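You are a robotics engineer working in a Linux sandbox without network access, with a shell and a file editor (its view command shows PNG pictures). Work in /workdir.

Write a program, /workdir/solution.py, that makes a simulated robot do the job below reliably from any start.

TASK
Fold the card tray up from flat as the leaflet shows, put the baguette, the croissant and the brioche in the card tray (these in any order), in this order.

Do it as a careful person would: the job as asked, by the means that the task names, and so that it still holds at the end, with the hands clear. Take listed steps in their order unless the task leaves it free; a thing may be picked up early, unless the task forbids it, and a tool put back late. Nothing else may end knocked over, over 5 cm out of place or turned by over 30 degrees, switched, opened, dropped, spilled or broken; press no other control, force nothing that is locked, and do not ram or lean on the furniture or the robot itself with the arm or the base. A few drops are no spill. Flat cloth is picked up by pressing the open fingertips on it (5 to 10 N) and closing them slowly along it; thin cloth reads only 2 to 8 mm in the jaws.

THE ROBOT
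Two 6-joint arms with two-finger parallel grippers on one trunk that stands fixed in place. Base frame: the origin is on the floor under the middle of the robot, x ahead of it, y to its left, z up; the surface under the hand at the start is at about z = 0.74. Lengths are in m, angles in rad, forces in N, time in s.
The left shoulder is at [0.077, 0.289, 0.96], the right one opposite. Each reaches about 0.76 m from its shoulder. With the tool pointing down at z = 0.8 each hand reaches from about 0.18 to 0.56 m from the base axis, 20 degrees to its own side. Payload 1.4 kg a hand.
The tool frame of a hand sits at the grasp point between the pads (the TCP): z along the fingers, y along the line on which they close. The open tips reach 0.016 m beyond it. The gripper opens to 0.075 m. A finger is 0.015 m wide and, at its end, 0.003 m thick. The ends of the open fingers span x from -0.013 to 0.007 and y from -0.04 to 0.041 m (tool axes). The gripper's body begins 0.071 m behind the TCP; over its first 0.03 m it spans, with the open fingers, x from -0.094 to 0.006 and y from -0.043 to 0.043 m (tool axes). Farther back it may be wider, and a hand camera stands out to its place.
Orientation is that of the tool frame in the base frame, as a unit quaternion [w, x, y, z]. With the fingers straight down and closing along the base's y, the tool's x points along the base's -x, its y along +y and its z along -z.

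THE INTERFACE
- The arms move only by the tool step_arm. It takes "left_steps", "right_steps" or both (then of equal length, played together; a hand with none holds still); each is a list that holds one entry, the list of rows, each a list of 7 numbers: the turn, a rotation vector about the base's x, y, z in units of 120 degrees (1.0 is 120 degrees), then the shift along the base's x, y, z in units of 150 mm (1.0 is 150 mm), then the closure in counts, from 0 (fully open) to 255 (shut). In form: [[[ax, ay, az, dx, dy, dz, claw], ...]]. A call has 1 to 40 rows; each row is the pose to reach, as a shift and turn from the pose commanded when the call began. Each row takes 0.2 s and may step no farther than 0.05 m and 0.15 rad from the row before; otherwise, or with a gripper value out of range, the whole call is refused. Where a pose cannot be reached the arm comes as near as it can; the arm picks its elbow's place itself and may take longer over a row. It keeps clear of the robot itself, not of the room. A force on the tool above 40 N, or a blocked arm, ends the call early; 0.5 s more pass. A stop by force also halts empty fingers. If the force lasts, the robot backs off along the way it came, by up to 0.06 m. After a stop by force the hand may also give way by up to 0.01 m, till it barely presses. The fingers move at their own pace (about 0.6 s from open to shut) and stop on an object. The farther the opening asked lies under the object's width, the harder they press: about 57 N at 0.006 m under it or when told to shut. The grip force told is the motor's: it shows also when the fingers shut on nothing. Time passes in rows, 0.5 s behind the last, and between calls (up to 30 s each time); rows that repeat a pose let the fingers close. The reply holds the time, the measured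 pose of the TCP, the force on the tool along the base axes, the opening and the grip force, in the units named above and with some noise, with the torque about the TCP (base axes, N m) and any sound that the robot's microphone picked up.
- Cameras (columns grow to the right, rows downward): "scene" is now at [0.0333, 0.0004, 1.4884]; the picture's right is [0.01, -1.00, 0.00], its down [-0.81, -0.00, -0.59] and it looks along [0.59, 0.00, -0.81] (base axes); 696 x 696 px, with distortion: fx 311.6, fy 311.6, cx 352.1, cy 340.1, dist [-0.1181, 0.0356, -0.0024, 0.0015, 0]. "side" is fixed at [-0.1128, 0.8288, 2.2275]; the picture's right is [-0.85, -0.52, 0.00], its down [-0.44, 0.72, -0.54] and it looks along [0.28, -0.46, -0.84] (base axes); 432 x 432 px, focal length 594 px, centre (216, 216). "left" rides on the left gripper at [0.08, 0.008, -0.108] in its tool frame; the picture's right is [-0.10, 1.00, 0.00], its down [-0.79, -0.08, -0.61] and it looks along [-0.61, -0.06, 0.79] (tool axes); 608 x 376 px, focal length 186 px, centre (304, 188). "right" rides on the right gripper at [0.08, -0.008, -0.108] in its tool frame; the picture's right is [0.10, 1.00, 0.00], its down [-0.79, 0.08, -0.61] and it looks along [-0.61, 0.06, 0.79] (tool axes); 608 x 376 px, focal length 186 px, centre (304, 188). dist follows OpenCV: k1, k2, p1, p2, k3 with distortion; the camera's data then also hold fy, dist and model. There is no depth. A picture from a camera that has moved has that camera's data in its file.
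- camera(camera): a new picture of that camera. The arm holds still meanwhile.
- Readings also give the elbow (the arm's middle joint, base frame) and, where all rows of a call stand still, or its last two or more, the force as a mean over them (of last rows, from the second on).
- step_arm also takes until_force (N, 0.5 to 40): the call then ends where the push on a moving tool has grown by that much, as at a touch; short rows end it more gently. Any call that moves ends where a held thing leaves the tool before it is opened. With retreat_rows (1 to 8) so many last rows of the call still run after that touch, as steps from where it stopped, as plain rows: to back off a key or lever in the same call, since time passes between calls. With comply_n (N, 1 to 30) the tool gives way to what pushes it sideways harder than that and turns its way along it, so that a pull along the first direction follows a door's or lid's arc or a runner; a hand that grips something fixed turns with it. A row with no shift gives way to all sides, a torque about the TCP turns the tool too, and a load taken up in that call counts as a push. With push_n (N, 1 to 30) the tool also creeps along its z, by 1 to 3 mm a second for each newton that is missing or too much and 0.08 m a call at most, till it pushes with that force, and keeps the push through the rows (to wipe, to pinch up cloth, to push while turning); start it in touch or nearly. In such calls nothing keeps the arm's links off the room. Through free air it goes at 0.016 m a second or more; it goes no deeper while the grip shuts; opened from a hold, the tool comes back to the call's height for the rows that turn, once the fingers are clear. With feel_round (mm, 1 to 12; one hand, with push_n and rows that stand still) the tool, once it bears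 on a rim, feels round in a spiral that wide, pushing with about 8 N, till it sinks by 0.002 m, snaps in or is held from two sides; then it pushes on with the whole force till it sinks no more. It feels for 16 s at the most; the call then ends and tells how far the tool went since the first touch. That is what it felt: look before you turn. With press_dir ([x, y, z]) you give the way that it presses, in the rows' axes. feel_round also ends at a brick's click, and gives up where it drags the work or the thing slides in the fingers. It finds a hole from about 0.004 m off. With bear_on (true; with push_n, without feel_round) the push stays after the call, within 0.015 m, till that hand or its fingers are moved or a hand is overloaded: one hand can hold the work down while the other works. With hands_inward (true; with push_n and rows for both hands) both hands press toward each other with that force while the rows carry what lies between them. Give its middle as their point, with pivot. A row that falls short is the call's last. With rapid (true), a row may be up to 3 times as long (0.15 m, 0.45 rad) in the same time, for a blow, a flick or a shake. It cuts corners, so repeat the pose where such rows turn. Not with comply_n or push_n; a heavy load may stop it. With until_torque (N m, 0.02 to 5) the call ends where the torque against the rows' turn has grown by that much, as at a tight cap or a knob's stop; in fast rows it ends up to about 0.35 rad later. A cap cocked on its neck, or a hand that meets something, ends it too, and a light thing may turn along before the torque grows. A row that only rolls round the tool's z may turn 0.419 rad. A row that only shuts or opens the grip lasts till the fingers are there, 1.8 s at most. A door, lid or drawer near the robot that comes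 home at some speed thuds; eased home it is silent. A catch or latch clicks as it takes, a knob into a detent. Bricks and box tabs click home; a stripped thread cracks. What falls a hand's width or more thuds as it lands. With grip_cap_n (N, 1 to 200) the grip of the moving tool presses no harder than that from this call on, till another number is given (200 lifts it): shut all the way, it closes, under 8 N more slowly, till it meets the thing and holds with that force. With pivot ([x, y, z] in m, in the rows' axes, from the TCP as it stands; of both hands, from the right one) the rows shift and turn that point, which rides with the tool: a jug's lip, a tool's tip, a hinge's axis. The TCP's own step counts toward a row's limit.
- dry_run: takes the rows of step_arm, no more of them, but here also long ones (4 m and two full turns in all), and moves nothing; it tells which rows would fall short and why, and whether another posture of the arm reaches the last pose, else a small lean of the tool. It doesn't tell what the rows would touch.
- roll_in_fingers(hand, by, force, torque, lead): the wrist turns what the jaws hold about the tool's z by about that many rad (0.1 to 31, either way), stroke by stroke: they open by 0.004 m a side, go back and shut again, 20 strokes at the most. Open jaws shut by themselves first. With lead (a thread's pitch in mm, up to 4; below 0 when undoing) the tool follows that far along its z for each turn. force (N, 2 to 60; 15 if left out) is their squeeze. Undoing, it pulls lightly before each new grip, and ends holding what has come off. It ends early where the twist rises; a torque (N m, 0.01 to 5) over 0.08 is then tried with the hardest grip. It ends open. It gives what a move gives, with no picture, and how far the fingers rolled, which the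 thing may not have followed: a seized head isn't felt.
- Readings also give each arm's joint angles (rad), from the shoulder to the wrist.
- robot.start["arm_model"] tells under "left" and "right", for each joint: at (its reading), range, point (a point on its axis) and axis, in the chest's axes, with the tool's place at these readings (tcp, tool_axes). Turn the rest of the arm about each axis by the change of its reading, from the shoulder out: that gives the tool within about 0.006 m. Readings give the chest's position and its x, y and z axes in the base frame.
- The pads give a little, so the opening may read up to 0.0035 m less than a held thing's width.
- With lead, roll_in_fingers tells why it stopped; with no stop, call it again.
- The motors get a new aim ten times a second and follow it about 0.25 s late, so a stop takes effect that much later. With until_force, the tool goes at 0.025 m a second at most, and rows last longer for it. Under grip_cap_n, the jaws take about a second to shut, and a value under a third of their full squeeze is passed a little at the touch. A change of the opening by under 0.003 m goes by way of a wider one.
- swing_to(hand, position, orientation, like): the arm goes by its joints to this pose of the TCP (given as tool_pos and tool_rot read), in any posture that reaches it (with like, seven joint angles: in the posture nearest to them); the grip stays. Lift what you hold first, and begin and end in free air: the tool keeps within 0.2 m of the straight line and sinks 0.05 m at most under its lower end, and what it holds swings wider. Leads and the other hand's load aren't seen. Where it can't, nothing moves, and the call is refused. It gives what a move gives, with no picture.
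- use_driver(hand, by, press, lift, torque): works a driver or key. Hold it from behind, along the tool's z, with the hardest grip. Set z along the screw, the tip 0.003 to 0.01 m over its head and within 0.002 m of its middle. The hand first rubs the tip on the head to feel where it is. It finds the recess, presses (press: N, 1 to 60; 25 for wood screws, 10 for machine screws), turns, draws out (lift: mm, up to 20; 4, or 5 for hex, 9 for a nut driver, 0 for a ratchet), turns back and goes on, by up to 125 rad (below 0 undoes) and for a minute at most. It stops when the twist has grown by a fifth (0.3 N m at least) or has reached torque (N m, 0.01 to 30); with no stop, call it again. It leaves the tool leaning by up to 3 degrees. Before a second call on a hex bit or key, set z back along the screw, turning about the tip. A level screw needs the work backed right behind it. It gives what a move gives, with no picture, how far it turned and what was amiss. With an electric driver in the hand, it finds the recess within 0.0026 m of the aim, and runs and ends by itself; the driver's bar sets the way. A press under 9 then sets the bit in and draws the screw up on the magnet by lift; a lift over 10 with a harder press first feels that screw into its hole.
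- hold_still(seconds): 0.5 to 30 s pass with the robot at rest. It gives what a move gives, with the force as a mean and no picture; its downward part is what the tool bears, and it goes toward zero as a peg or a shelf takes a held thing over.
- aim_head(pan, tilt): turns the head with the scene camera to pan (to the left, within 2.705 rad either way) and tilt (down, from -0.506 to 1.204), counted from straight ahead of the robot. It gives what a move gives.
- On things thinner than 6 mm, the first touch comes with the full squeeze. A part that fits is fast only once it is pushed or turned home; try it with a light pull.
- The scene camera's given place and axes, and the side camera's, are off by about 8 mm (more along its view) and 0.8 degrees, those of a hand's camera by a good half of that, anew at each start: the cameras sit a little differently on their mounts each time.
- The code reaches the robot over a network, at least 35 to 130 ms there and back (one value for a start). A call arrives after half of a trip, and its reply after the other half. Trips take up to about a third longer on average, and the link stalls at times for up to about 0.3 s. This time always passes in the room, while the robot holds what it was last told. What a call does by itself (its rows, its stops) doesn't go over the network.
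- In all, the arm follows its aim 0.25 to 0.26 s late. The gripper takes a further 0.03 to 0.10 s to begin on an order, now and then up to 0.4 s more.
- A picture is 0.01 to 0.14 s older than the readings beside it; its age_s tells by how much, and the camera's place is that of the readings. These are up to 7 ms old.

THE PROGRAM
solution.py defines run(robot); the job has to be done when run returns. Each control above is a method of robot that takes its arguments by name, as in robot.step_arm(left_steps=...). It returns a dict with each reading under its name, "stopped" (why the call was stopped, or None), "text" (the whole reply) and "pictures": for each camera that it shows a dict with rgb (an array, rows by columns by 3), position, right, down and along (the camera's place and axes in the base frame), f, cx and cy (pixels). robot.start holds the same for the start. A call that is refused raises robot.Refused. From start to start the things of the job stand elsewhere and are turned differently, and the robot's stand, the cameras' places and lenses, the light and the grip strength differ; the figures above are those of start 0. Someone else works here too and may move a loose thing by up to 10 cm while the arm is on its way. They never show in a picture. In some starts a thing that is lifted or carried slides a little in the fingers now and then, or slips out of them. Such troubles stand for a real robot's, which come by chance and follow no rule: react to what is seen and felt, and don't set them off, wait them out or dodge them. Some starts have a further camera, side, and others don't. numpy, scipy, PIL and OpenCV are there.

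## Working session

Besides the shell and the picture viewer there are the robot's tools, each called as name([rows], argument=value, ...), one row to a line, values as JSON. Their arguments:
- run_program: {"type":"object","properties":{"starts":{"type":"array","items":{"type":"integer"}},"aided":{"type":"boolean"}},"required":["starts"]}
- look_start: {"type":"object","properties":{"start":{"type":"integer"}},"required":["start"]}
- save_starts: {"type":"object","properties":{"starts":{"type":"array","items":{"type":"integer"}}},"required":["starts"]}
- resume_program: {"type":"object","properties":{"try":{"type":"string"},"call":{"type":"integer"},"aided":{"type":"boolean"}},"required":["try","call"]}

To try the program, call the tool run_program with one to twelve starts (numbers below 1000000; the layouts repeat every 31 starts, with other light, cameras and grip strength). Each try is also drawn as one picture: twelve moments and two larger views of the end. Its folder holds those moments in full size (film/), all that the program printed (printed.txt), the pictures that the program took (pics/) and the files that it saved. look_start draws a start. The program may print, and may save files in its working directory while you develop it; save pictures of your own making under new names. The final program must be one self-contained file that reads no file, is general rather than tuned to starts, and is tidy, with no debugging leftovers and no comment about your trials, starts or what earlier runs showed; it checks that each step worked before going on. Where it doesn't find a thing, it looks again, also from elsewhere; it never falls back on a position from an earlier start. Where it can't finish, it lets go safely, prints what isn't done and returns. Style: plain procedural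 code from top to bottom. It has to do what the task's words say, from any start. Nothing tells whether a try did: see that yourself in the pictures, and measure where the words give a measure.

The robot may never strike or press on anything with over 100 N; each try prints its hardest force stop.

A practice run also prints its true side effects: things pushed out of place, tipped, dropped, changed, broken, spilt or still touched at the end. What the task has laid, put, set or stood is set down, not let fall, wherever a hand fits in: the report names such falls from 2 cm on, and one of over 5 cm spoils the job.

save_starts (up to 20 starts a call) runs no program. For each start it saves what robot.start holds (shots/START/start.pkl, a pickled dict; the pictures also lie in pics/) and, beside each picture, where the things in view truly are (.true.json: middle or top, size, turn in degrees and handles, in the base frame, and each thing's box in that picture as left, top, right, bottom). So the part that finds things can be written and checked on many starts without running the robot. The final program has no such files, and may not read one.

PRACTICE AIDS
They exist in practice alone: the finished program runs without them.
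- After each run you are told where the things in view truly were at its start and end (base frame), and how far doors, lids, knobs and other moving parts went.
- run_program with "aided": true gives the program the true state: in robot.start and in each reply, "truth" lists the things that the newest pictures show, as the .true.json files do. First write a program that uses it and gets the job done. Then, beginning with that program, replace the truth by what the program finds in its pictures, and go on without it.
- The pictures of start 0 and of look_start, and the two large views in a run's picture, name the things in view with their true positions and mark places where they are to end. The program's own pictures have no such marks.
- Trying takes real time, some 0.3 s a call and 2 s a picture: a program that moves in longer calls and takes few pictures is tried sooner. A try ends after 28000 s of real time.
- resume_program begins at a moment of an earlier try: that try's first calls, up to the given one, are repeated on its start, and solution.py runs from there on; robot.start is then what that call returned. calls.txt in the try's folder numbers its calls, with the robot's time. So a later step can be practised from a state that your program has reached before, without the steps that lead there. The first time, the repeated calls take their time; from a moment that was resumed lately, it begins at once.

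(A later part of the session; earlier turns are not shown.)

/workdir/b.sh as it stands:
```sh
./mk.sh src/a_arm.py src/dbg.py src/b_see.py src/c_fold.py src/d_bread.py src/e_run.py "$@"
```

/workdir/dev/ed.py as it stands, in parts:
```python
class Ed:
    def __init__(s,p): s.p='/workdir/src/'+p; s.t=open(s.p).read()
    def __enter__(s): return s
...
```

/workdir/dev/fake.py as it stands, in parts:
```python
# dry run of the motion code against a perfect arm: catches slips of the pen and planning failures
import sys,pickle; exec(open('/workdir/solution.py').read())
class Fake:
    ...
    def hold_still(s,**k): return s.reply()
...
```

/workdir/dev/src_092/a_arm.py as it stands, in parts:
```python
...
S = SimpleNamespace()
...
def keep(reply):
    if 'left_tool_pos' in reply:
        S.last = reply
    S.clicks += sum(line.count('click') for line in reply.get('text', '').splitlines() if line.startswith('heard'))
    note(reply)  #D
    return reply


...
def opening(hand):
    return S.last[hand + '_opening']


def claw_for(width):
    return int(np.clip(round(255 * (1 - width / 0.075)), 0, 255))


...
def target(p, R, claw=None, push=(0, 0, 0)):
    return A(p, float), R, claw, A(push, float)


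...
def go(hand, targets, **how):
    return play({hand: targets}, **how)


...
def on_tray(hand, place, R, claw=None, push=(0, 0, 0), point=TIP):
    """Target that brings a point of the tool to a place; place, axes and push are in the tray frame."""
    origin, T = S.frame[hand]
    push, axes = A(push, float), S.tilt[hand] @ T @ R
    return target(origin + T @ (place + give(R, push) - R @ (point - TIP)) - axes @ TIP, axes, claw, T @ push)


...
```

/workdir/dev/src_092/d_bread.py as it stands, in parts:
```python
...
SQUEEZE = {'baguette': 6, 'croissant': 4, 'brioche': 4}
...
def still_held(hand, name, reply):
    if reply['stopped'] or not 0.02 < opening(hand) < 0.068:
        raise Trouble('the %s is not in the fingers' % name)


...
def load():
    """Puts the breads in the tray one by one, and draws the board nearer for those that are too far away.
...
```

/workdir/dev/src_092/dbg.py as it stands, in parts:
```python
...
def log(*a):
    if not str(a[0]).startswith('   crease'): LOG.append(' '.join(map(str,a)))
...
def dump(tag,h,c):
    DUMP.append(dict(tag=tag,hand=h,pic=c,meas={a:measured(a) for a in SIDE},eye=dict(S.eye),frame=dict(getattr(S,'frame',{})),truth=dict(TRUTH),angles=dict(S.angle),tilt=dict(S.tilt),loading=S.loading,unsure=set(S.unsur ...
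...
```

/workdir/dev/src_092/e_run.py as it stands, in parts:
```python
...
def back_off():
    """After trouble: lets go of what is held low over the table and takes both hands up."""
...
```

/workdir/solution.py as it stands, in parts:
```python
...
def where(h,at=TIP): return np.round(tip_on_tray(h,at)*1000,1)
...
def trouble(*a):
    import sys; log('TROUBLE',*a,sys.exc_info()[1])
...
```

```bash
cd /workdir; for k in 3 14 9 15; do echo == $k; grep -E "TROUBLE|NOTE (left|right|stop)|^   ear \[ *-[0-9. -]*\] \[" runs/092_start$k/log.txt | grep -v "held thing" | cut -c1-170; grep -c nudge runs/092_start$k/log.txt; grep -E "^ +(grip) " runs/092_start$k/log.txt | grep -v " w " | cut -c1-70; grep -A14 "BREAD croissant" runs/092_start$k/log.txt | grep -E "see|gripped|touch|let go|true" | cut -c1-130; done
```

```text
== 3
   ear [-45.1 161.1  18. ] [-4.0, 0.1, 1.7] LFe=50 LBe=83
   ear [ -45.9 -160.7   15.8] [-2.8, -3.1, 2.7] RFe=49 RBe=86
11
   grip [43.7 26.5] [0.1 0.6] 0.0 
   grip [39.7 27.8] [0.6 0.6] 1.2 Ro=3 Rt=85 Ri=3
   grip [39.7 27.2] [0.4 3. ] 1.2 Lt=82 Li=6
  see 0.55 0.94 [-2.0864 -5.1464] -15 [ 0.6025 -0.195 ]
    true [0.606, -0.2, 0.771] 0.0
  touch [ 220.  -269.9   17.9] [ 225.9045 -270.9681   24.1392] 0.0751 [-6.3, -0.1, 6.4]
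  see 0.6 0.94 [-0.419   5.7503] 6 [ 0.605  -0.1925]
  gripped [ 232.7 -266.9   18. ] 0.0423 3.6
  gripped [ 232.7 -266.9   18. ] 0.0423 3.8
  see 0.53 0.94 [ 5.5786 -6.0887] 6 [0.3575 0.085 ]
  touch [-41.2  41.   12.5] [-41.7529  39.1795  10.4131] 0.0423 [-1.3, -2.1, 4.6]
  let go 0.0583 0.0
== 14
   ear [-44.9 162.2  18.1] [-3.6, 0.7, 2.1] RFe=82 RBe=47
   ear [ -45.1 -159.2   19.6] [-4.1, -2.9, 1.7] B=86 LFe=81 LBe=48
0
   grip [42.5 29.7] [0.1 0.7] 1.1 Lo=8 Lt=79
   grip [41.2 26.3] [-0.   4.4] 1.1 Rt=84 Ri=5
  see 0.55 0.94 [2.76  2.273] -3 [ 0.3875 -0.3275]
    true [0.405, -0.334, 0.771] -107.0
  touch [  45.3 -389.8   11.5] [  48.2762 -390.0769   13.    ] 0.0748 [-5.4, 1.1, 8.2]
  see 0.5 0.94 [1.5728 1.5185] 0 [ 0.3925 -0.3275]
  gripped [  51.3 -389.9   14.7] 0.0431 17.8
  gripped [  51.5 -389.9   14.8] 0.0374 14.7
  gripped [  51.6 -390.    14.9] 0.0363 6.3
  gripped [  51.7 -390.    15. ] 0.0365 7.2
  see 0.36 0.94 [-6.7859 -7.0599] -6 [0.3325 0.09  ]
  touch [-32.1  42.8   5.5] [-30.5023  44.4226   4.4206] 0.0365 [-4.7, -6.6, 4.1]
  let go 0.0526 0.0
== 9
TROUBLE fold_wall the tray is not where it was
   ear [-44.6 161.6  17.4] [-4.6, 1.3, 0.9] LFe=44 LBe=84
   ear [ -45.1 -158.7   20.4] [-3.6, -4.0, 1.5] F=88 RFe=52 RBe=85
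9
   grip [42.1 30. ] [ 0.1 -0.3] 0.0 
   grip [39.6 30.9] [ 0.4 -0.6] 1.0 Ro=3 Rt=83 Ri=4
   grip [42.1 28.3] [-0.1  2.5] 0.0 
   grip [41.8 27.1] [-0.1  3.5] 0.0 
   grip [44.5 26.4] [-0.6  4.4] 1.0 Lo=5 Lt=83
  see 0.63 0.94 [ 7.752  -0.1639] 9 [ 0.3725 -0.2225]
    true [0.371, -0.238, 0.771] -158.0
  touch [ -33.6 -319.     4.4] [ -21.5965 -317.0012   13.    ] 0.0749 [-1.0, 0.6, 3.9]
  see 0.6 0.94 [-3.8156  1.2288] 0 [ 0.37  -0.225]
  gripped [ -26.6 -319.7    6.9] 0.0416 11.5
  gripped [ -26.6 -319.7    6.9] 0.0395 6.8
  gripped [ -26.5 -319.7    7. ] 0.0395 6.6
  see 0.36 0.94 [-7.3883 -3.4268] -3 [0.345  0.1025]
  touch [-27.8  41.2   6.7] [-28.2822  40.5576   3.5542] 0.0395 [-5.2, -7.9, 3.4]
  let go 0.0556 0.0
== 15
   ear [-44.3 160.5  19.3] [-3.8, 0.4, 2.3] RFe=84 RBe=48
   ear [ -46.7 -161.5   15.6] [-3.3, -4.3, 1.6] F=80 B=91 LFe=85 LBe=54
15
   grip [43.1 26.1] [-0.1 -0.1] 0.0 
   grip [44.2 25.5] [0.1 1. ] 0.0 
   grip [41. 26.] [0.4 0.9] 1.2 Lo=2 Lt=84 Li=4
   grip [38.8 29.3] [0.5 2.1] 1.2 Rt=82 Ri=5
  see 0.5 0.94 [  2.8174 -20.2049] 9 [ 0.4775 -0.32  ]
    true [0.476, -0.306, 0.771] 157.0
  see 0.52 0.94 [-0.9882 -4.9694] 0 [ 0.4775 -0.3225]
    true [0.476, -0.306, 0.771] 157.0
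  touch [  52.7 -357.7    7.1] [  58.9398 -356.7572   13.    ] 0.0747 [-0.4, -1.6, 8.2]
  see 0.54 0.94 [-7.8489 -8.0048] -6 [ 0.47   -0.3275]
  gripped [  49.5 -361.6    7.3] 0.0425 10.5
  gripped [  49.1 -361.7    7.4] 0.0381 10.9
  gripped [  49.  -361.6    7.4] 0.0366 7.0
  gripped [  49.  -361.6    7.4] 0.0366 7.5
```

```bash
cd /workdir; for d in runs/085_start* runs/086_start* runs/091_start* runs/092_start*; do grep -E "BREAD|gripped" $d/log.txt | awk -v d=$(basename $d) '/BREAD/{s=s" | "substr($2,1,3) substr($3,1,1)} /gripped/{s=s" "$(NF-1)*1000"/"$NF} END{if(s)print d,s}'; done | cut -c1-200; for k in 3 9 15; do awk '/STEP/{on=($2=="fold_end")} on&&/^ +(push|lift|rise) /{printf "%s |",$0} on&&/^ +grip /{print $NF}' runs/092_start$k/log.txt | sed 's/  */ /g' | cut -c1-200; done
```

```text
085_start0  43.4/6.9 43.4/7.4 44/2.6 44/3.0 53.3/4.0
085_start1  43.2/6.7 43.2/6.8
085_start10  43.2/6.0 44.2/3.7 44.2/2.6 53.1/5.7 42.2/4.8 42.6/4.3
085_start11  43.1/6.0 43.1/6.3 41.7/4.2 41.7/5.1 53.2/3.3
085_start13  43.4/6.5 41.5/5.1 41.6/4.8 54/7.5
085_start16  42.9/5.9 42.9/6.1 43.7/22.1 40.3/7.9 40/7.0 41.4/3.9 41.4/4.9 42.5/4.1 42.5/4.0 43.7/2.7 43.7/3.0 54/7.3
085_start2  43.2/6.7 43.2/7.4 41/5.6 41.3/5.5 52.8/7.1
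085_start4  43.2/4.4 53.4/3.9 44.1/4.6 44.1/4.5
085_start7  43.2/6.7 43.2/5.0 43.2/4.6 43.5/4.3 43.2/3.1 41.6/5.3 41.6/5.5 42.9/4.7 42.9/5.0 52.9/7.5
086_start1  | bagr 43.2/4.7 43.2/4.7 | cror 45.1/2.5 45.1/3.2 | brir 53.7/7.2
086_start16  | bagr 43.3/5.7 43.3/5.6 | cror 41.4/5.1 41.4/5.0 | brir 52.9/6.4
086_start19  | bagr 43.2/3.9 43.2/3.9 | cror 43.5/2.6 43.7/3.0 | brir 53.1/6.0
086_start22  | bagr 43.2/8.4 43.2/7.6 | cror 41.4/5.1 41.4/4.8 | brir 53.4/5.0
086_start23  | crol 41.9/4.8 41.9/5.1 | brir 54/7.6
086_start24  | bagr 43.3/7.9 | brir 53.4/6.9 | cror 39.1/3.1 39.3/4.0 | crol 44.9/2.7 44.9/2.6
086_start28  | bagr 43.2/5.1 43.2/5.6 | brir 53/5.7 | bagr 42.8/6.1 42.8/5.6 | cror 42.8/14.1 39.1/4.4 39.8/6.1
086_start29  | brir 53.9/6.1 | cror 44.4/2.7 44.4/2.6 | bagr 42.4/10.0 42.4/9.5
086_start4  | bagl 41.7/16.3 41.7/7.5 | brir 53.4/4.9 | cror 43.8/3.5 43.8/3.3 | bagl 42/6.4 | bagl 41.7/4.7 | bagl 42.9/7.0
086_start7  | bagr 43.2/4.8 43.2/5.1 | cror 40.8/7.1 40.5/6.0 | brir 53.7/6.3
086_start8  | bagr 58.1/3.6 | brir 53.8/3.8 | bagr 47.5/4.5 47.5/3.9 | cror 40.5/10.8 37.8/4.0 37.8/4.0
091_start12  | bagr 43.2/6.6 | cror 44.8/2.7 44.8/2.7 | brir 54.5/3.4
091_start17  | cror 44.6/2.2 44.6/2.5 | bagr 40.9/7.2 40.9/7.3 | brir 53.8/7.2
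091_start18  | cror 43.9/3.2 43.9/3.6 | brir 53.6/4.5 | bagr 41.5/6.6 41.5/6.9 | crol 44/3.1 44/3.0
091_start21  | bagr 43.2/6.7 43.2/6.4 | cror 41.8/4.7 | brir 53.3/6.1
091_start23  | crol 44/3.0 44/3.3 | brir 54.1/6.4 | bagl | bagl 45.7/5.0
091_start27  | bagl 42.9/5.6 | bril 52.8/6.9 | crol 43.9/3.8 43.9/3.6
091_start5  | bagr 40.7/6.4 | brir 54/5.3 | cror 16.1/0.2 0/23.9 0/24.4 | cror 42.1/0.6 39.4/6.1 39.4/5.8
091_start6  | bagr 42.9/7.4 42.9/6.5 | brir 54/7.7 | cror 45.1/3.2 45.1/3.6
092_start14  | bagr 43.6/10.1 43.6/9.9 | cror 43.1/17.8 37.4/14.7 36.3/6.3 36.5/7.2 | brir 53.5/4.9
092_start15  | cror 42.5/10.5 38.1/10.9 36.6/7.0 36.6/7.5 | brir 53.3/3.0 | bagr 42.2/4.0 42.2/3.8
092_start3  | bagr 43.5/6.9 | brir 53.1/6.8 | cror 42.3/3.6 42.3/3.8
092_start9  | bagr 43.4/7.6 | cror 41.6/11.5 39.5/6.8 39.5/6.6 | brir 53.9/7.4
 push [87.5 0.3] [-7.2 -2.7] 0.0 | lift [87.2 2.4] [-10.4 5.8] 0.0 | rise [53.7 30.6] [0.7 3.8] 0.0 |0.0
 push [87.9 0.4] [-7.3 -2.9] 0.0 | lift [87.4 3. ] [-10.4 5. ] 0.0 | rise [55.9 31. ] [0.7 3.6] 0.0 Ro=1 Rt=72 Ri=2 |Ri=3
 push [90.3 -0.1] [-8.1 -2.3] 0.0 | lift [89.4 4.4] [-11.9 3.4] 0.0 Lt=2 Li=3 | rise [50.9 38.2] [0.2 2.7] 0.0 Lo=3 Lt=79 |Li=6
 push [87.4 0.1] [-7. -3.1] 0.0 | lift [87.4 4.7] [-10.2 2.4] 0.0 Rt=2 Ri=2 | rise [50.5 35.6] [0.7 2.4] 0.0 Rt=0 Ri=0 |0.0
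 push [88.5 0.2] [-7.4 -2.8] 0.0 | lift [88.1 3.3] [-10.7 4.9] 0.0 | rise [52.9 35.2] [0.3 1.6] 0.0 Rt=77 Ri=2 |Ri=4
 push [90.2 -1.4] [-8.2 -0.6] 0.0 | lift [90.1 4.5] [-12.1 3. ] 0.0 Lt=4 Li=4 | rise [46.8 39.2] [0.4 2.7] 0.0 Lt=-0 Li=-0 |0.0
 push [89.5 -1.3] [-7.8 -1.3] 0.0 | lift [89.8 3.6] [-10.8 3.6] 0.0 Lt=3 Li=3 | rise [46.5 40.5] [0.6 2.7] 0.0 Lt=-0 Li=-0 |0.0
 push [91.6 -0.9] [-8.6 -3.9] 0.0 | lift [91.5 4.8] [-12.6 2.4] 0.0 Lt=4 Li=4 | rise [46.7 37.7] [0.4 4.3] 0.0 Lo=2 Lt=90 Li=2 |Lt=83
 push [89.5 0.4] [-7.6 -3.2] 0.0 | lift [89. 2.8] [-10.9 5.1] 0.0 | rise [53.3 29.3] [1. 4.9] 0.0 |0.0
 push [90.1 0.6] [-7.7 -3. ] 0.0 | lift [89.5 3.4] [-10.8 4.9] 0.0 | rise [51.1 30.8] [1.4 5.3] 0.0 |0.0
 push [90.5 0.3] [-7.9 -3.4] 0.0 | lift [89.8 2.7] [-11.3 5.1] 0.0 | rise [53.3 30.6] [0.7 4.4] 0.3 Lt=83 Li=2 |Li=4
 push [89.1 0.3] [-7.9 -0.6] 0.0 | lift [88.6 3.7] [-11.8 3.4] 0.0 Rt=2 Ri=2 | rise [51.7 37.4] [0.1 3.2] 0.0 Ro=2 Rt=77 |Ri=5
```

```bash
cd /workdir; for d in runs/086_start* runs/091_start* runs/092_start*; do awk -v d=$(basename $d) '/BREAD/{if(s)print d,s; s=""; on=($2=="croissant"); n=0} on&&/option/&&!n{o=$0} on&&/true/{tr=$0} on&&/touch/&&!n{n=1; sub(/.*croissant /,"",o); sub(/\] \[.*/,"]",o); t=$0; sub(/\] 0\.0.*/,"",t); s=o" "t} on&&/see/&&n==1{n=2; s=s" "$0} on&&/gripped/{if(n==2)s=s" "$0; else s=s" "$(NF-1)"/"$NF; n=3} END{if(s)print d,s}' $d/log.txt; done | sed 's/  */ /g; s/\(\.[0-9]\)[0-9]\{2,\} /\1 /g' | cut -c1-230; cat > dev/w12.py <<'E'
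import pickle,cv2,numpy as np,re,sys
rows=[]
for run in sys.argv[1:]:
    names=[l.split()[1] for l in open('/workdir/runs/%s/log.txt'%run) if l.startswith(('BREAD','  see'))]
    D=[d for d in pickle.load(open('/workdir/runs/%s/dump.pkl'%run,'rb')) if d['tag']=='bread']
    cur=None; tags=[]
    for n in names:
        if n[0].isalpha(): cur=n
        else: tags.append(cur)
    C=[d for d,t in zip(D,tags) if t=='croissant'][-2:]
    for d in C: print(run,d['truth'].get('croissant'))
    rows.append(np.vstack([cv2.resize(d['pic']['rgb'][110:300,205:405,::-1],None,fx=1.5,fy=1.5) for d in C]))
cv2.imwrite('/workdir/dev/w21.png',np.hstack(rows))
E
python3 dev/w12.py 092_start14 092_start15 092_start9 092_start3 091_start6
```

```text
086_start1 right 0.98 [ 0. 15.7 -24. -6. ] touch [ 169.5 -476.4 10.1] [ 177.9 -478.2 16.5 see 0.26 0.94 [ 6.0 -3.4 ] -3 [ 0.58 -0.4325] gripped [ 187.1 -484.5 12.7] 0.0 2.5 0.0451/3.2
086_start16 right 0.8 [ 0. -23.8 -24. 0. ] touch [ 75.8 -377. 8.2] [ 85.6 -377.5 13. see 0.49 0.94 [-6.4 1.5752] -9 [ 0.4 -0.2725] gripped [ 81.2 -376.4 12.9] 0.0 5.1 0.0414/5.0
086_start19 right 0.36 [ 0. 48.3 -16. 0. ] touch [ -5.3 -317.3 9. ] [ 1.5 -313.5 13. see 0.54 0.94 [ 0.2 -0.55 ] -3 [ 0.4 -0.28 ] gripped [ -2. -308.1 9.9] 0.0 2.6 0.0437/3.0
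086_start22 right 0.09 [ 0. 54. -8. 0.] touch [ 13.2 -341.2 7.8] [ 19.6 -341.3 13. see 0.54 0.94 [-4.2 -2.9936] 0 [ 0.4 -0.31 ] gripped [ 16.9 -342.3 9.3] 0.0 5.1 0.0414/4.8
086_start23 left 0.79 [ 0. 17.4 -8. -6. ] touch [ 38.4 -215.4 19.3] [ 40.3 -217.7 16.8 see 0.49 0.94 [-5.8 2.5107] 6 [0.4 0.01 ] gripped [ 38. -214.7 19.4] 0.0 4.8 0.0419/5.1
086_start24 right 1.98 [ 0. 72.1 -16. -18. ] touch [ 218.2 -339. 27. ] [ 224.3 -335.8 24.1 see 0.38 0.94 [-10.3 -15.3179] 0 [ 0.62 -0.325] gripped [ 218.8 -350.1 25.9] 0.0 3.1 0.0393/4.0
086_start24 left 1.76 [ 0. -79.7 0. 0. ] touch [-38.9 59.8 3.6] [-38.9 58.4 2. see 0.54 0.94 [-2.4 5.3009] 0 [0.3 0.1075] gripped [-45.2 64.6 5.2] 0.0 2.7 0.0449/2.6
086_start28 right 1.95 [ 0.2 88.2 -8. -18. ] touch [ 194.6 -286.9 15.8] [ 204.0 -286.8 24.4 see 0.51 0.94 [-4.0 4.6815] 6 [ 0.6 -0.24 ] gripped [ 203. -277.7 17.2] 0.0 14.1 0.0391/4.4 0.0398/6.1
086_start29 right 1.71 [ 0. -46. -24. -6.] touch [ 112.9 -344.2 13.1] [ 117.4 -344.2 16.5 see 0.59 0.94 [-7.3 6.1412] 0 [ 0.4 -0.2125] gripped [ 114.7 -343.6 13.2] 0.0 2.7 0.0444/2.6
086_start4 right 1.37 [ 0. 17. -24. 0.] touch [ 163.7 -369.5 9.4] [ 171.0 -365.9 13. see 0.41 0.94 [-9.7 -1.4011] 0 [ 0.54 -0.245] gripped [ 165.4 -365.2 11.2] 0.0 3.5 0.0438/3.3
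086_start7 right 1.11 [ 0. 73.9 -16. 0. ] touch [ -31. -276.3 10. ] [ -24.1 -272.9 13. see 0.55 0.94 [-10.5 -8.6241] 0 [ 0.3 -0.2 ] gripped [ -39.9 -279.2 10.7] 0.0 7.1 0.0405/6.0
086_start8 right 3.04 [ 0. 62.5 -32. -18. ] touch [ 220.7 -403. 20.5] [ 226.9 -399.0 22.8 see 0.38 0.94 [-13.2 -6.1 ] -9 [ 0.6 -0.3675] gripped [ 221.5 -400.6 22.3] 0.0 10.8 0.0378/4.0 0.0378/4.0
091_start12 right 0.61 [ 0. -79. -16. 6.] touch [ 156.8 -234.9 12.9] [ 164.1 -233.8 16.7 see 0.46 0.94 [-1.6 1.1454] 0 [ 0.5 -0.1575] gripped [ 164.3 -237.1 16. ] 0.0 2.7 0.0448/2.7
091_start17 right 0.09 [ 0. -82.7 -8. 0. ] touch [ 66.4 -328.9 7. ] [ 74.0 -327.6 13. see 0.71 0.94 [-0.6 5.4296] 3 [ 0.4 -0.28 ] gripped [ 73.9 -325.5 10.1] 0.0 2.2 0.0446/2.5
091_start18 right 0.09 [ 0. -80.5 -8. 0. ] touch [ 57.2 -274. 7.3] [ 63.16 -273.5 13. see 0.64 0.94 [ 1.6 10.5925] 9 [ 0.4 -0.2225] gripped [ 60.7 -268.3 9.6] 0.0 3.2 0.0439/3.6
091_start18 left 0.0 [ 0. -82.1 0. 0. ] touch [-34.2 53.6 2.7] [-32.4 53.9 2. see 0.63 0.94 [-0.0 2.3374] 0 [0.35 0.09] gripped [-34. 52.2 5.7] 0.0 3.1 0.044/3.0
091_start21 right 0.84 [ 0. 94.3 -8. -12. ] touch [ 171.5 -287.3 18. ] [ 177.5 -283.3 20.7 see 0.49 0.94 [-0.6 -8.0256] -6 [ 0.5 -0.2 ] gripped [ 175.3 -288.7 16.7] 0.0 4.7
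091_start23 left 0.62 [ 0. 13.6 -8. -6. ] touch [ 25.2 -215.2 19.4] [ 27.2 -217.8 16.8 see 0.46 0.94 [-0.7 7.8034] 3 [0.4 0.0175] gripped [ 31.6 -213.1 23.1] 0.0 3.0 0.044/3.3
091_start27 left 2.95 [ 0. -1.8 -40. -12. ] touch [ 93.1 -403.7 24.3] [ 96.5 -404.6 18.9 see 0.29 0.94 [-10. 7.5] 6 [ 0.5 -0.095] gripped [ 93.2 -400.1 25.5] 0.0 3.8 0.0439/3.6
091_start5 right 2.94 [ 0. 89. -8. -24.] touch [ 190.6 -292.8 21.2] [ 193.9 -292.8 28.1 see 0.47 0.94 [-2.0 -8.4285] -9 [ 0.6 -0.2 ] gripped [ 210.3 -293. 31.7] 0.0 0.2 0.0/23.9 0.0/24.4
091_start5 right 1.24 [ 0.2 85. -16. -12. ] touch [ 147.5 -301.1 14.8] [ 147.0 -298.3 20.4 see 0.51 0.94 [ 8.9 -8.8577] 9 [ 0.6 -0.265] gripped [ 158.7 -303.3 14.1] 0.0 0.6 0.0394/6.1 0.0394/5.8
091_start6 right 1.55 [ 0. 95.2 -24. -12. ] touch [ 185.1 -247.5 13.8] [ 190.7 -242.5 20.1 see 0.49 0.94 [-0.6 0.2811] 0 [ 0.5 -0.1575] gripped [ 194.7 -236.1 17.6] 0.0 3.2 0.0451/3.6
092_start14 right 0.36 [ 0. -24.5 -16. 0. ] touch [ 45.3 -389.8 11.5] [ 48.2 -390.0 13. see 0.5 0.94 [1.5 1.5185] 0 [ 0.3 -0.3275] gripped [ 51.3 -389.9 14.7] 0.0 17.8 0.0374/14.7 0.0363/6.3 0.0365/7.2
092_start15 right 0.09 [ 0. 80.5 -8. 0. ] touch [ 52.7 -357.7 7.1] [ 58.9 -356.7 13. see 0.54 0.94 [-7.8 -8.0048] -6 [ 0.47 -0.3275] gripped [ 49.5 -361.6 7.3] 0.0 10.5 0.0381/10.9 0.0366/7.0 0.0366/7.5
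092_start3 right 2.18 [ 0. -72.8 -16. 18. ] touch [ 220. -269.9 17.9] [ 225.9 -270.9 24.1 see 0.6 0.94 [-0.4 5.7503] 6 [ 0.6 -0.1925] gripped [ 232.7 -266.9 18. ] 0.0 3.6 0.0423/3.8
092_start9 right 0.36 [ 0. -81.1 -16. 0. ] touch [ -33.6 -319. 4.4] [ -21.5 -317.0 13. see 0.6 0.94 [-3.8 1.2288] 0 [ 0.37 -0.225] gripped [ -26.6 -319.7 6.9] 0.0 11.5 0.0395/6.8 0.0395/6.6
092_start14 {'name': 'croissant', 'centre': [0.405, -0.334, 0.771], 'size': [0.051, 0.111, 0.037], 'yaw': -107.0, 'tilt': 0, 'foot_top_z': [0.752, 0.789]}
092_start14 {'name': 'croissant', 'centre': [0.343, 0.115, 0.843], 'size': [0.051, 0.111, 0.037], 'yaw': 8.0, 'tilt': 1, 'foot_top_z': [0.823, 0.863]}
092_start15 {'name': 'croissant', 'centre': [0.476, -0.306, 0.771], 'size': [0.051, 0.111, 0.037], 'yaw': 157.0, 'tilt': 0, 'foot_top_z': [0.752, 0.789]}
092_start15 {'name': 'croissant', 'centre': [0.376, 0.074, 0.845], 'size': [0.051, 0.111, 0.037], 'yaw': 168.0, 'tilt': 4, 'foot_top_z': [0.823, 0.867]}
092_start9 {'name': 'croissant', 'centre': [0.371, -0.238, 0.771], 'size': [0.051, 0.111, 0.037], 'yaw': -158.0, 'tilt': 0, 'foot_top_z': [0.752, 0.789]}
092_start9 {'name': 'croissant', 'centre': [0.354, 0.119, 0.847], 'size': [0.051, 0.111, 0.037], 'yaw': 3.0, 'tilt': 3, 'foot_top_z': [0.825, 0.869]}
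092_start3 {'name': 'croissant', 'centre': [0.606, -0.2, 0.771], 'size': [0.051, 0.111, 0.037], 'yaw': 0.0, 'tilt': 0, 'foot_top_z': [0.752, 0.789]}
092_start3 {'name': 'croissant', 'centre': [0.349, 0.097, 0.84], 'size': [0.051, 0.111, 0.037], 'yaw': 175.0, 'tilt': 12, 'foot_top_z': [0.816, 0.864]}
091_start6 {'name': 'croissant', 'centre': [0.57, -0.146, 0.771], 'size': [0.051, 0.111, 0.037], 'yaw': 13.0, 'tilt': 0, 'foot_top_z': [0.752, 0.789]}
091_start6 {'name': 'croissant', 'centre': [0.355, 0.137, 0.84], 'size': [0.051, 0.111, 0.037], 'yaw': 10.0, 'tilt': 4, 'foot_top_z': [0.82, 0.861]}
```

View /workdir/dev/w21.png

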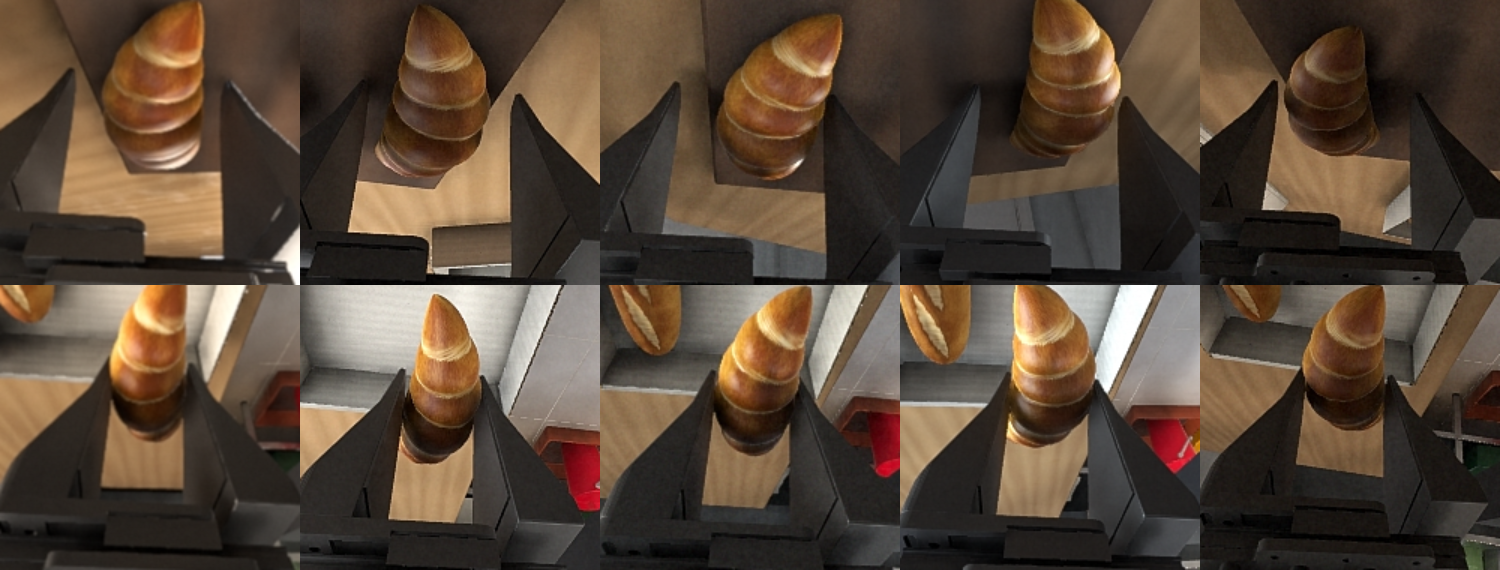

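```bash
cd /workdir; cat > /tmp/e1.py <<'E'
import sys; sys.path.insert(0,'dev'); from ed import Ed
with Ed('c_fold.py') as e:
    e.r('for lean in (4, 8, 0, 6) if','for lean in (0, -3, 0, 3) if')
with Ed('d_bread.py') as e:
    e.r("SQUEEZE = {'baguette': 6, 'croissant': 4, 'brioche': 4}","SQUEEZE = {'baguette': 6, 'croissant': 8, 'brioche': 4}")
    e.r('''    go(hand, [on_tray(hand, place, R, 255)], least=8, grip_cap_n=SQUEEZE[name])
    for _ in range(8):
        width = opening(hand)
        reply = keep(S.robot.hold_still(seconds=0.6))
        log('  gripped', where(hand), opening(hand), S.last[hand + '_gripper_force'])  #D
        if width - opening(hand) < 0.001:
            break
    still_held(hand, name, reply)
''','''    still_held(hand, name, close_on(hand, name))
''')
    e.r('''def pick(hand''','''def close_on(hand, name):
    """Closes the jaws on a bread. The croissant would give way under a steady force, so it is gripped by width."""
    for width in (0.0425, 0.039, 0.0355, 0.032) if name == 'croissant' else (0,):
        go(hand, [target(*S.goal[hand], claw_for(width))], least=8, grip_cap_n=SQUEEZE[name])
        for _ in range(8):
            before = opening(hand)
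            reply = keep(S.robot.hold_still(seconds=0.6))
            log('  gripped', where(hand), opening(hand), S.last[hand + '_gripper_force'])  #D
            if before - opening(hand) < 0.001:
                break
        if reply[hand + '_gripper_force'] > 2.6:
            break
    return reply


def pick(hand''')
    e.r("    if reply['stopped'] or not 0.02 < opening(hand) < 0.068:","    if reply['stopped'] or not 0.02 < opening(hand) < 0.068 or reply[hand + '_gripper_force'] < 0.8:")
    e.r('''        except (Trouble, S.robot.Refused):
            trouble()  #D
            back_off()''','''        except (Trouble, S.robot.Refused) as error:
            trouble()  #D
            back_off(error)''')
with Ed('e_run.py') as e:
    e.r('''def back_off():
    """After trouble: lets go of what is held low over the table and takes both hands up."""
''','''def back_off(error):
    """After trouble: tells it, lets go of what is held low over the table and takes both hands up."""
    print('Backing off at %.0f s: %s' % (S.last['t'], error))
''')
    e.r("            back_off()\n","            back_off(error)\n")
    e.r("            print('Trouble: %s' % error)","            print('Giving up a step: %s' % error)")
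E
python3 /tmp/e1.py && ./b.sh
cat > final.py <<'E'
import re
text=''.join(open('/workdir/src/'+n).read().rstrip('\n')+'\n\n\n' for n in ('a_arm.py','b_see.py','c_fold.py','d_bread.py','e_run.py'))
text='\n'.join(l for l in text.split('\n') if not l.rstrip().endswith('#D'))
text=re.sub(r'\n{4,}','\n\n\n',text).rstrip('\n')+'\n'
open('/workdir/solution.py','w').write(text)
E
python3 final.py; python3 -m py_compile solution.py; python3 -m pyflakes solution.py 2>&1 | head; grep -n -E "\b(log|ang|angs|dump|note|trouble|flush|where|TRUTH|truth|seen_picture)\(|S\.st|S\.dbg|S\.seen|#D|felt\(|finally" solution.py; awk 'length>125{print FILENAME": "FNR": "length}' solution.py; wc -l solution.py
python3 - <<'E'
import ast,builtins,re
src=open('/workdir/solution.py').read(); t=ast.parse(src)
top={n.name for n in t.body if isinstance(n,(ast.FunctionDef,ast.ClassDef))}
for n in t.body:
    if isinstance(n,ast.Assign):
        for x in ast.walk(n.targets[0]):
            if isinstance(x,ast.Name): top.add(x.id)
    if isinstance(n,(ast.Import,ast.ImportFrom)): top|={a.asname or a.name for a in n.names}
loads={x.id for x in ast.walk(t) if isinstance(x,ast.Name) and isinstance(x.ctx,ast.Load)}
print('unused top',top-loads)
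for f in t.body:
    if isinstance(f,ast.FunctionDef):
        st={x.id for x in ast.walk(f) if isinstance(x,ast.Name) and isinstance(x.ctx,ast.Store)}|{x.arg for x in ast.walk(f) if isinstance(x,ast.arg)}|{x.name for x in ast.walk(f) if isinstance(x,(ast.FunctionDef,ast.ExceptHandler)) and x is not f and x.name}
        ld={x.id for x in ast.walk(f) if isinstance(x,ast.Name) and isinstance(x.ctx,ast.Load)}
        if ld-st-top-set(dir(builtins)): print(f.name,'UNDEFINED',ld-st-top-set(dir(builtins)))
        if st-ld-{'_'}: print(f.name,'unused',st-ld-{'_'})
E
head -14 dev/fake.py | cut -c1-250
```

```text
python3.13: No module named pyflakes
283:        aim = np.where(moving, wanted + lag * np.sign(wanted - now), np.clip(aim, wanted - lag, wanted + lag))
284:        now = np.where(moving, wanted, now)
365:def felt(hand):
499:    redness = np.log((rgb[..., 0] / white[0] + 0.04) / (rgb[..., 2] / white[2] + 0.04))
707:        top, (axes, place) = np.log(top_view(c, TABLE + 0.03 * S.loading) + 8), camera_pose(c)
730:    red = np.log(top[..., 0] + 5)
744:        if ('wall', k) in S.standing:
746:        if ('ears', k) in S.standing:
1089:    S.standing.add(('wall', a))
1151:    S.standing.discard(('ears', b))
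1172:    S.standing.add(('ears', b))
1590:    S.robot, S.standing, S.unsure, S.loading, S.clicks = robot, set(), set(), False, 0
solution.py: 732: 131
solution.py: 809: 131
solution.py: 1019: 126
solution.py: 1093: 130
solution.py: 1096: 148
solution.py: 1099: 129
solution.py: 1143: 152
solution.py: 1153: 145
solution.py: 1179: 129
solution.py: 1265: 138
solution.py: 1388: 129
solution.py: 1402: 127
solution.py: 1430: 128
solution.py: 1518: 130
solution.py: 1572: 130
1665 solution.py
unused top {'run', 'felt'}
# dry run of the motion code against a perfect arm: catches slips of the pen and planning failures
import sys,pickle; exec(open('/workdir/solution.py').read())
class Fake:
    Refused=Exception
    def __init__(s,k): s.start=pickle.load(open(f'/workdir/shots/{k}/start.pkl','rb')); s.n=0; s.t=0
    def reply(s):
        r=dict(stopped=None,text=''); s.n+=1
        for h in SIDE:
            p,R=S.goal[h]; x,y,z,w=Rotation.from_matrix(R).as_quat(); r.update({h+'_tool_pos':p,h+'_tool_rot':[w,x,y,z],h+'_opening':0.075*(1-S.claw[h]/255),h+"_wrist_force":[0,0,0],h+"_gripper_force":0})
        return r
    def step_arm(s,**k): s.t+=0.5+0.2*len([v for n,v in k.items() if 'steps' in n][0][0]); return s.reply()
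    def swing_to(s,**k): return s.reply()
    def dry_run(s,**k): return dict(text="")
    def hold_still(s,**k): return s.reply()
```

```bash
cd /workdir; awk 'length>122{print FNR": "$0}' solution.py
```

```text
296:         short = re.search(r"row (\d+): [^;]*body; short by ([\d.]+)", S.robot.dry_run(**{hand + '_steps': [rows]})['text'])
455:     """Where the tray should look like card. Its outside does so only by its hue: it takes on some colour from the table."""
463:         faces.append((steep / np.linalg.norm(pose[1] - middle), points, int(S.loading or name[0] != 'slot' and not outside)))
533:     parts = (sample(wood, line + normal[:, None])[:, 4:] > 0.4) & (sample(wood, line - 1.5 * normal[:, None])[:, :-4] < 0.9)
732:     S.board = find_shape(np.maximum(np.float32(dark * (1 + (warmth(top / c['white']) > 0.03))), crust(top, c['white'])), BOARD)[1:]
809:         grips = dict(zip(('right', 'left'), plan('left', options('right', places(-1)), options('left', places(1)), careful=False)))
884:     for hand, (flip, pitch), roll in product(SIDE, ((0, 0), (0, 15), (0, -12), (0, 30), (180, 32), (180, 42)), (0, 4, -4)):
920:         targets = [on_tray(hand, end + z * UP, R, push=push * (z == 0)) for end in (place, place + way) for z in (0, 0.08)]
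1019: POP = (0.084, 0.01, -11.5, 1), (0.083, 0.018, -10, 1), (0.08, 0.028, -7.5, 0.5), (0.073, 0.04, -4.5, 0), (0.062, 0.052, -1, 0)
1068:         go('left', [pose(farthest, -0.008, 0.014, 0.055, claw_for(0.055)), pose(farthest / 2, -0.01, 0.018, 0.055)], least=3)
1093:         pokes.append(((lean + pitch) / 30, (lean, pitch), [aim(0.1, 0.08), aim(0.1, 0), aim(0.085, 0, -12, -4), aim(0.06, 0.05)]))
1096:         pinches.append((lean / 30 + (50 - roll) / 12, (lean, roll), [pose(0, -0.012, 0.08, SPREAD), pose(0, 0, 0, SPREAD), pose(roll, 0, 0, 0.04)]))
1099:         grips.append((lean / 200 - u + (60 - roll) / 5, (u, lean, roll), [pose(0, 0, 0.07, 0), pose(roll, 0, 0.01, 0, press=2)]))
1143:         return [(cost, poses, [sweep(a, angle, poses, z) for angle, z in ((-32, 0.08), (-32, 0), (35, 0), (80, 0), (150, 0))]) for cost, poses in pairs]
1153:     grip, *chosen = plan(hand, holds(OTHER[hand], [(abs(u - 0.03) * 8, (0, -b * u)) for u in (0, 0.03, 0.06)], (0, 0, -9)), *map(options, sides))
1165:             go(hand, [sweep(a, angle, poses[[1, 1]]) for angle in (130, 110, 85, 65)] + [sweep(a, 65, poses[[1, 1]], 0.08)])
1178: KINK = ((0.09, 0.01, -9.5, 1), (0.088, 0.02, -7, 1), (0.083, 0.031, -5.5, 0.5), (0.075, 0.04, -5, 0), (0.066, 0.044, -4, 0),
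1179:         (0.054, 0.045, -3.5, 0), (0.044, 0.041, -3, 0), (0.034, 0.035, -3, -1), (0.026, 0.029, -2.5, -2), (0.023, 0.021, -2, -3),
1265:         scoops.append((pitch / 40, pitch, [aim(0.11, 0.05), aim(0.092, 0, -12, -4), aim(0, 0.064, -3), aim(-0.008, 0.004, 0, -3, 0.007)]))
1388:         room = min([0.012] + [-cv2.pointPolygonTest(other, point.tolist(), True) for other in others for point in place + shape])
1402:     """Those of the tool's tilts (turn, pitch, roll) that reach a bread there and high above it, with a cost for stretching."""
1414:     """Cost, the tool's axes at the bread and in the tray, and the bread's place there; None if the hand does not reach."""
1426:     return cost.min(), *(rz(turn) @ ry(pitch) @ rx(roll) @ DOWN for _, turn, pitch, roll in (take[:, i], leave[:, j])), berth
1430:     """Takes the hand to a place of the tray frame, round the near side of the table and with the wrist turning the free way."""
1518:         still_held(hand, name, go(hand, [on_tray(hand, A([*place[:2], z]), R) for z in (CARRY, 0.06, 0.03)], step=0.012, least=2))
1572:         too_far = max([0] + [(S.tray[0] + S.tray[1] @ breads[name][0])[0] - 0.61 for name in waiting if support(breads[name][0])])
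```

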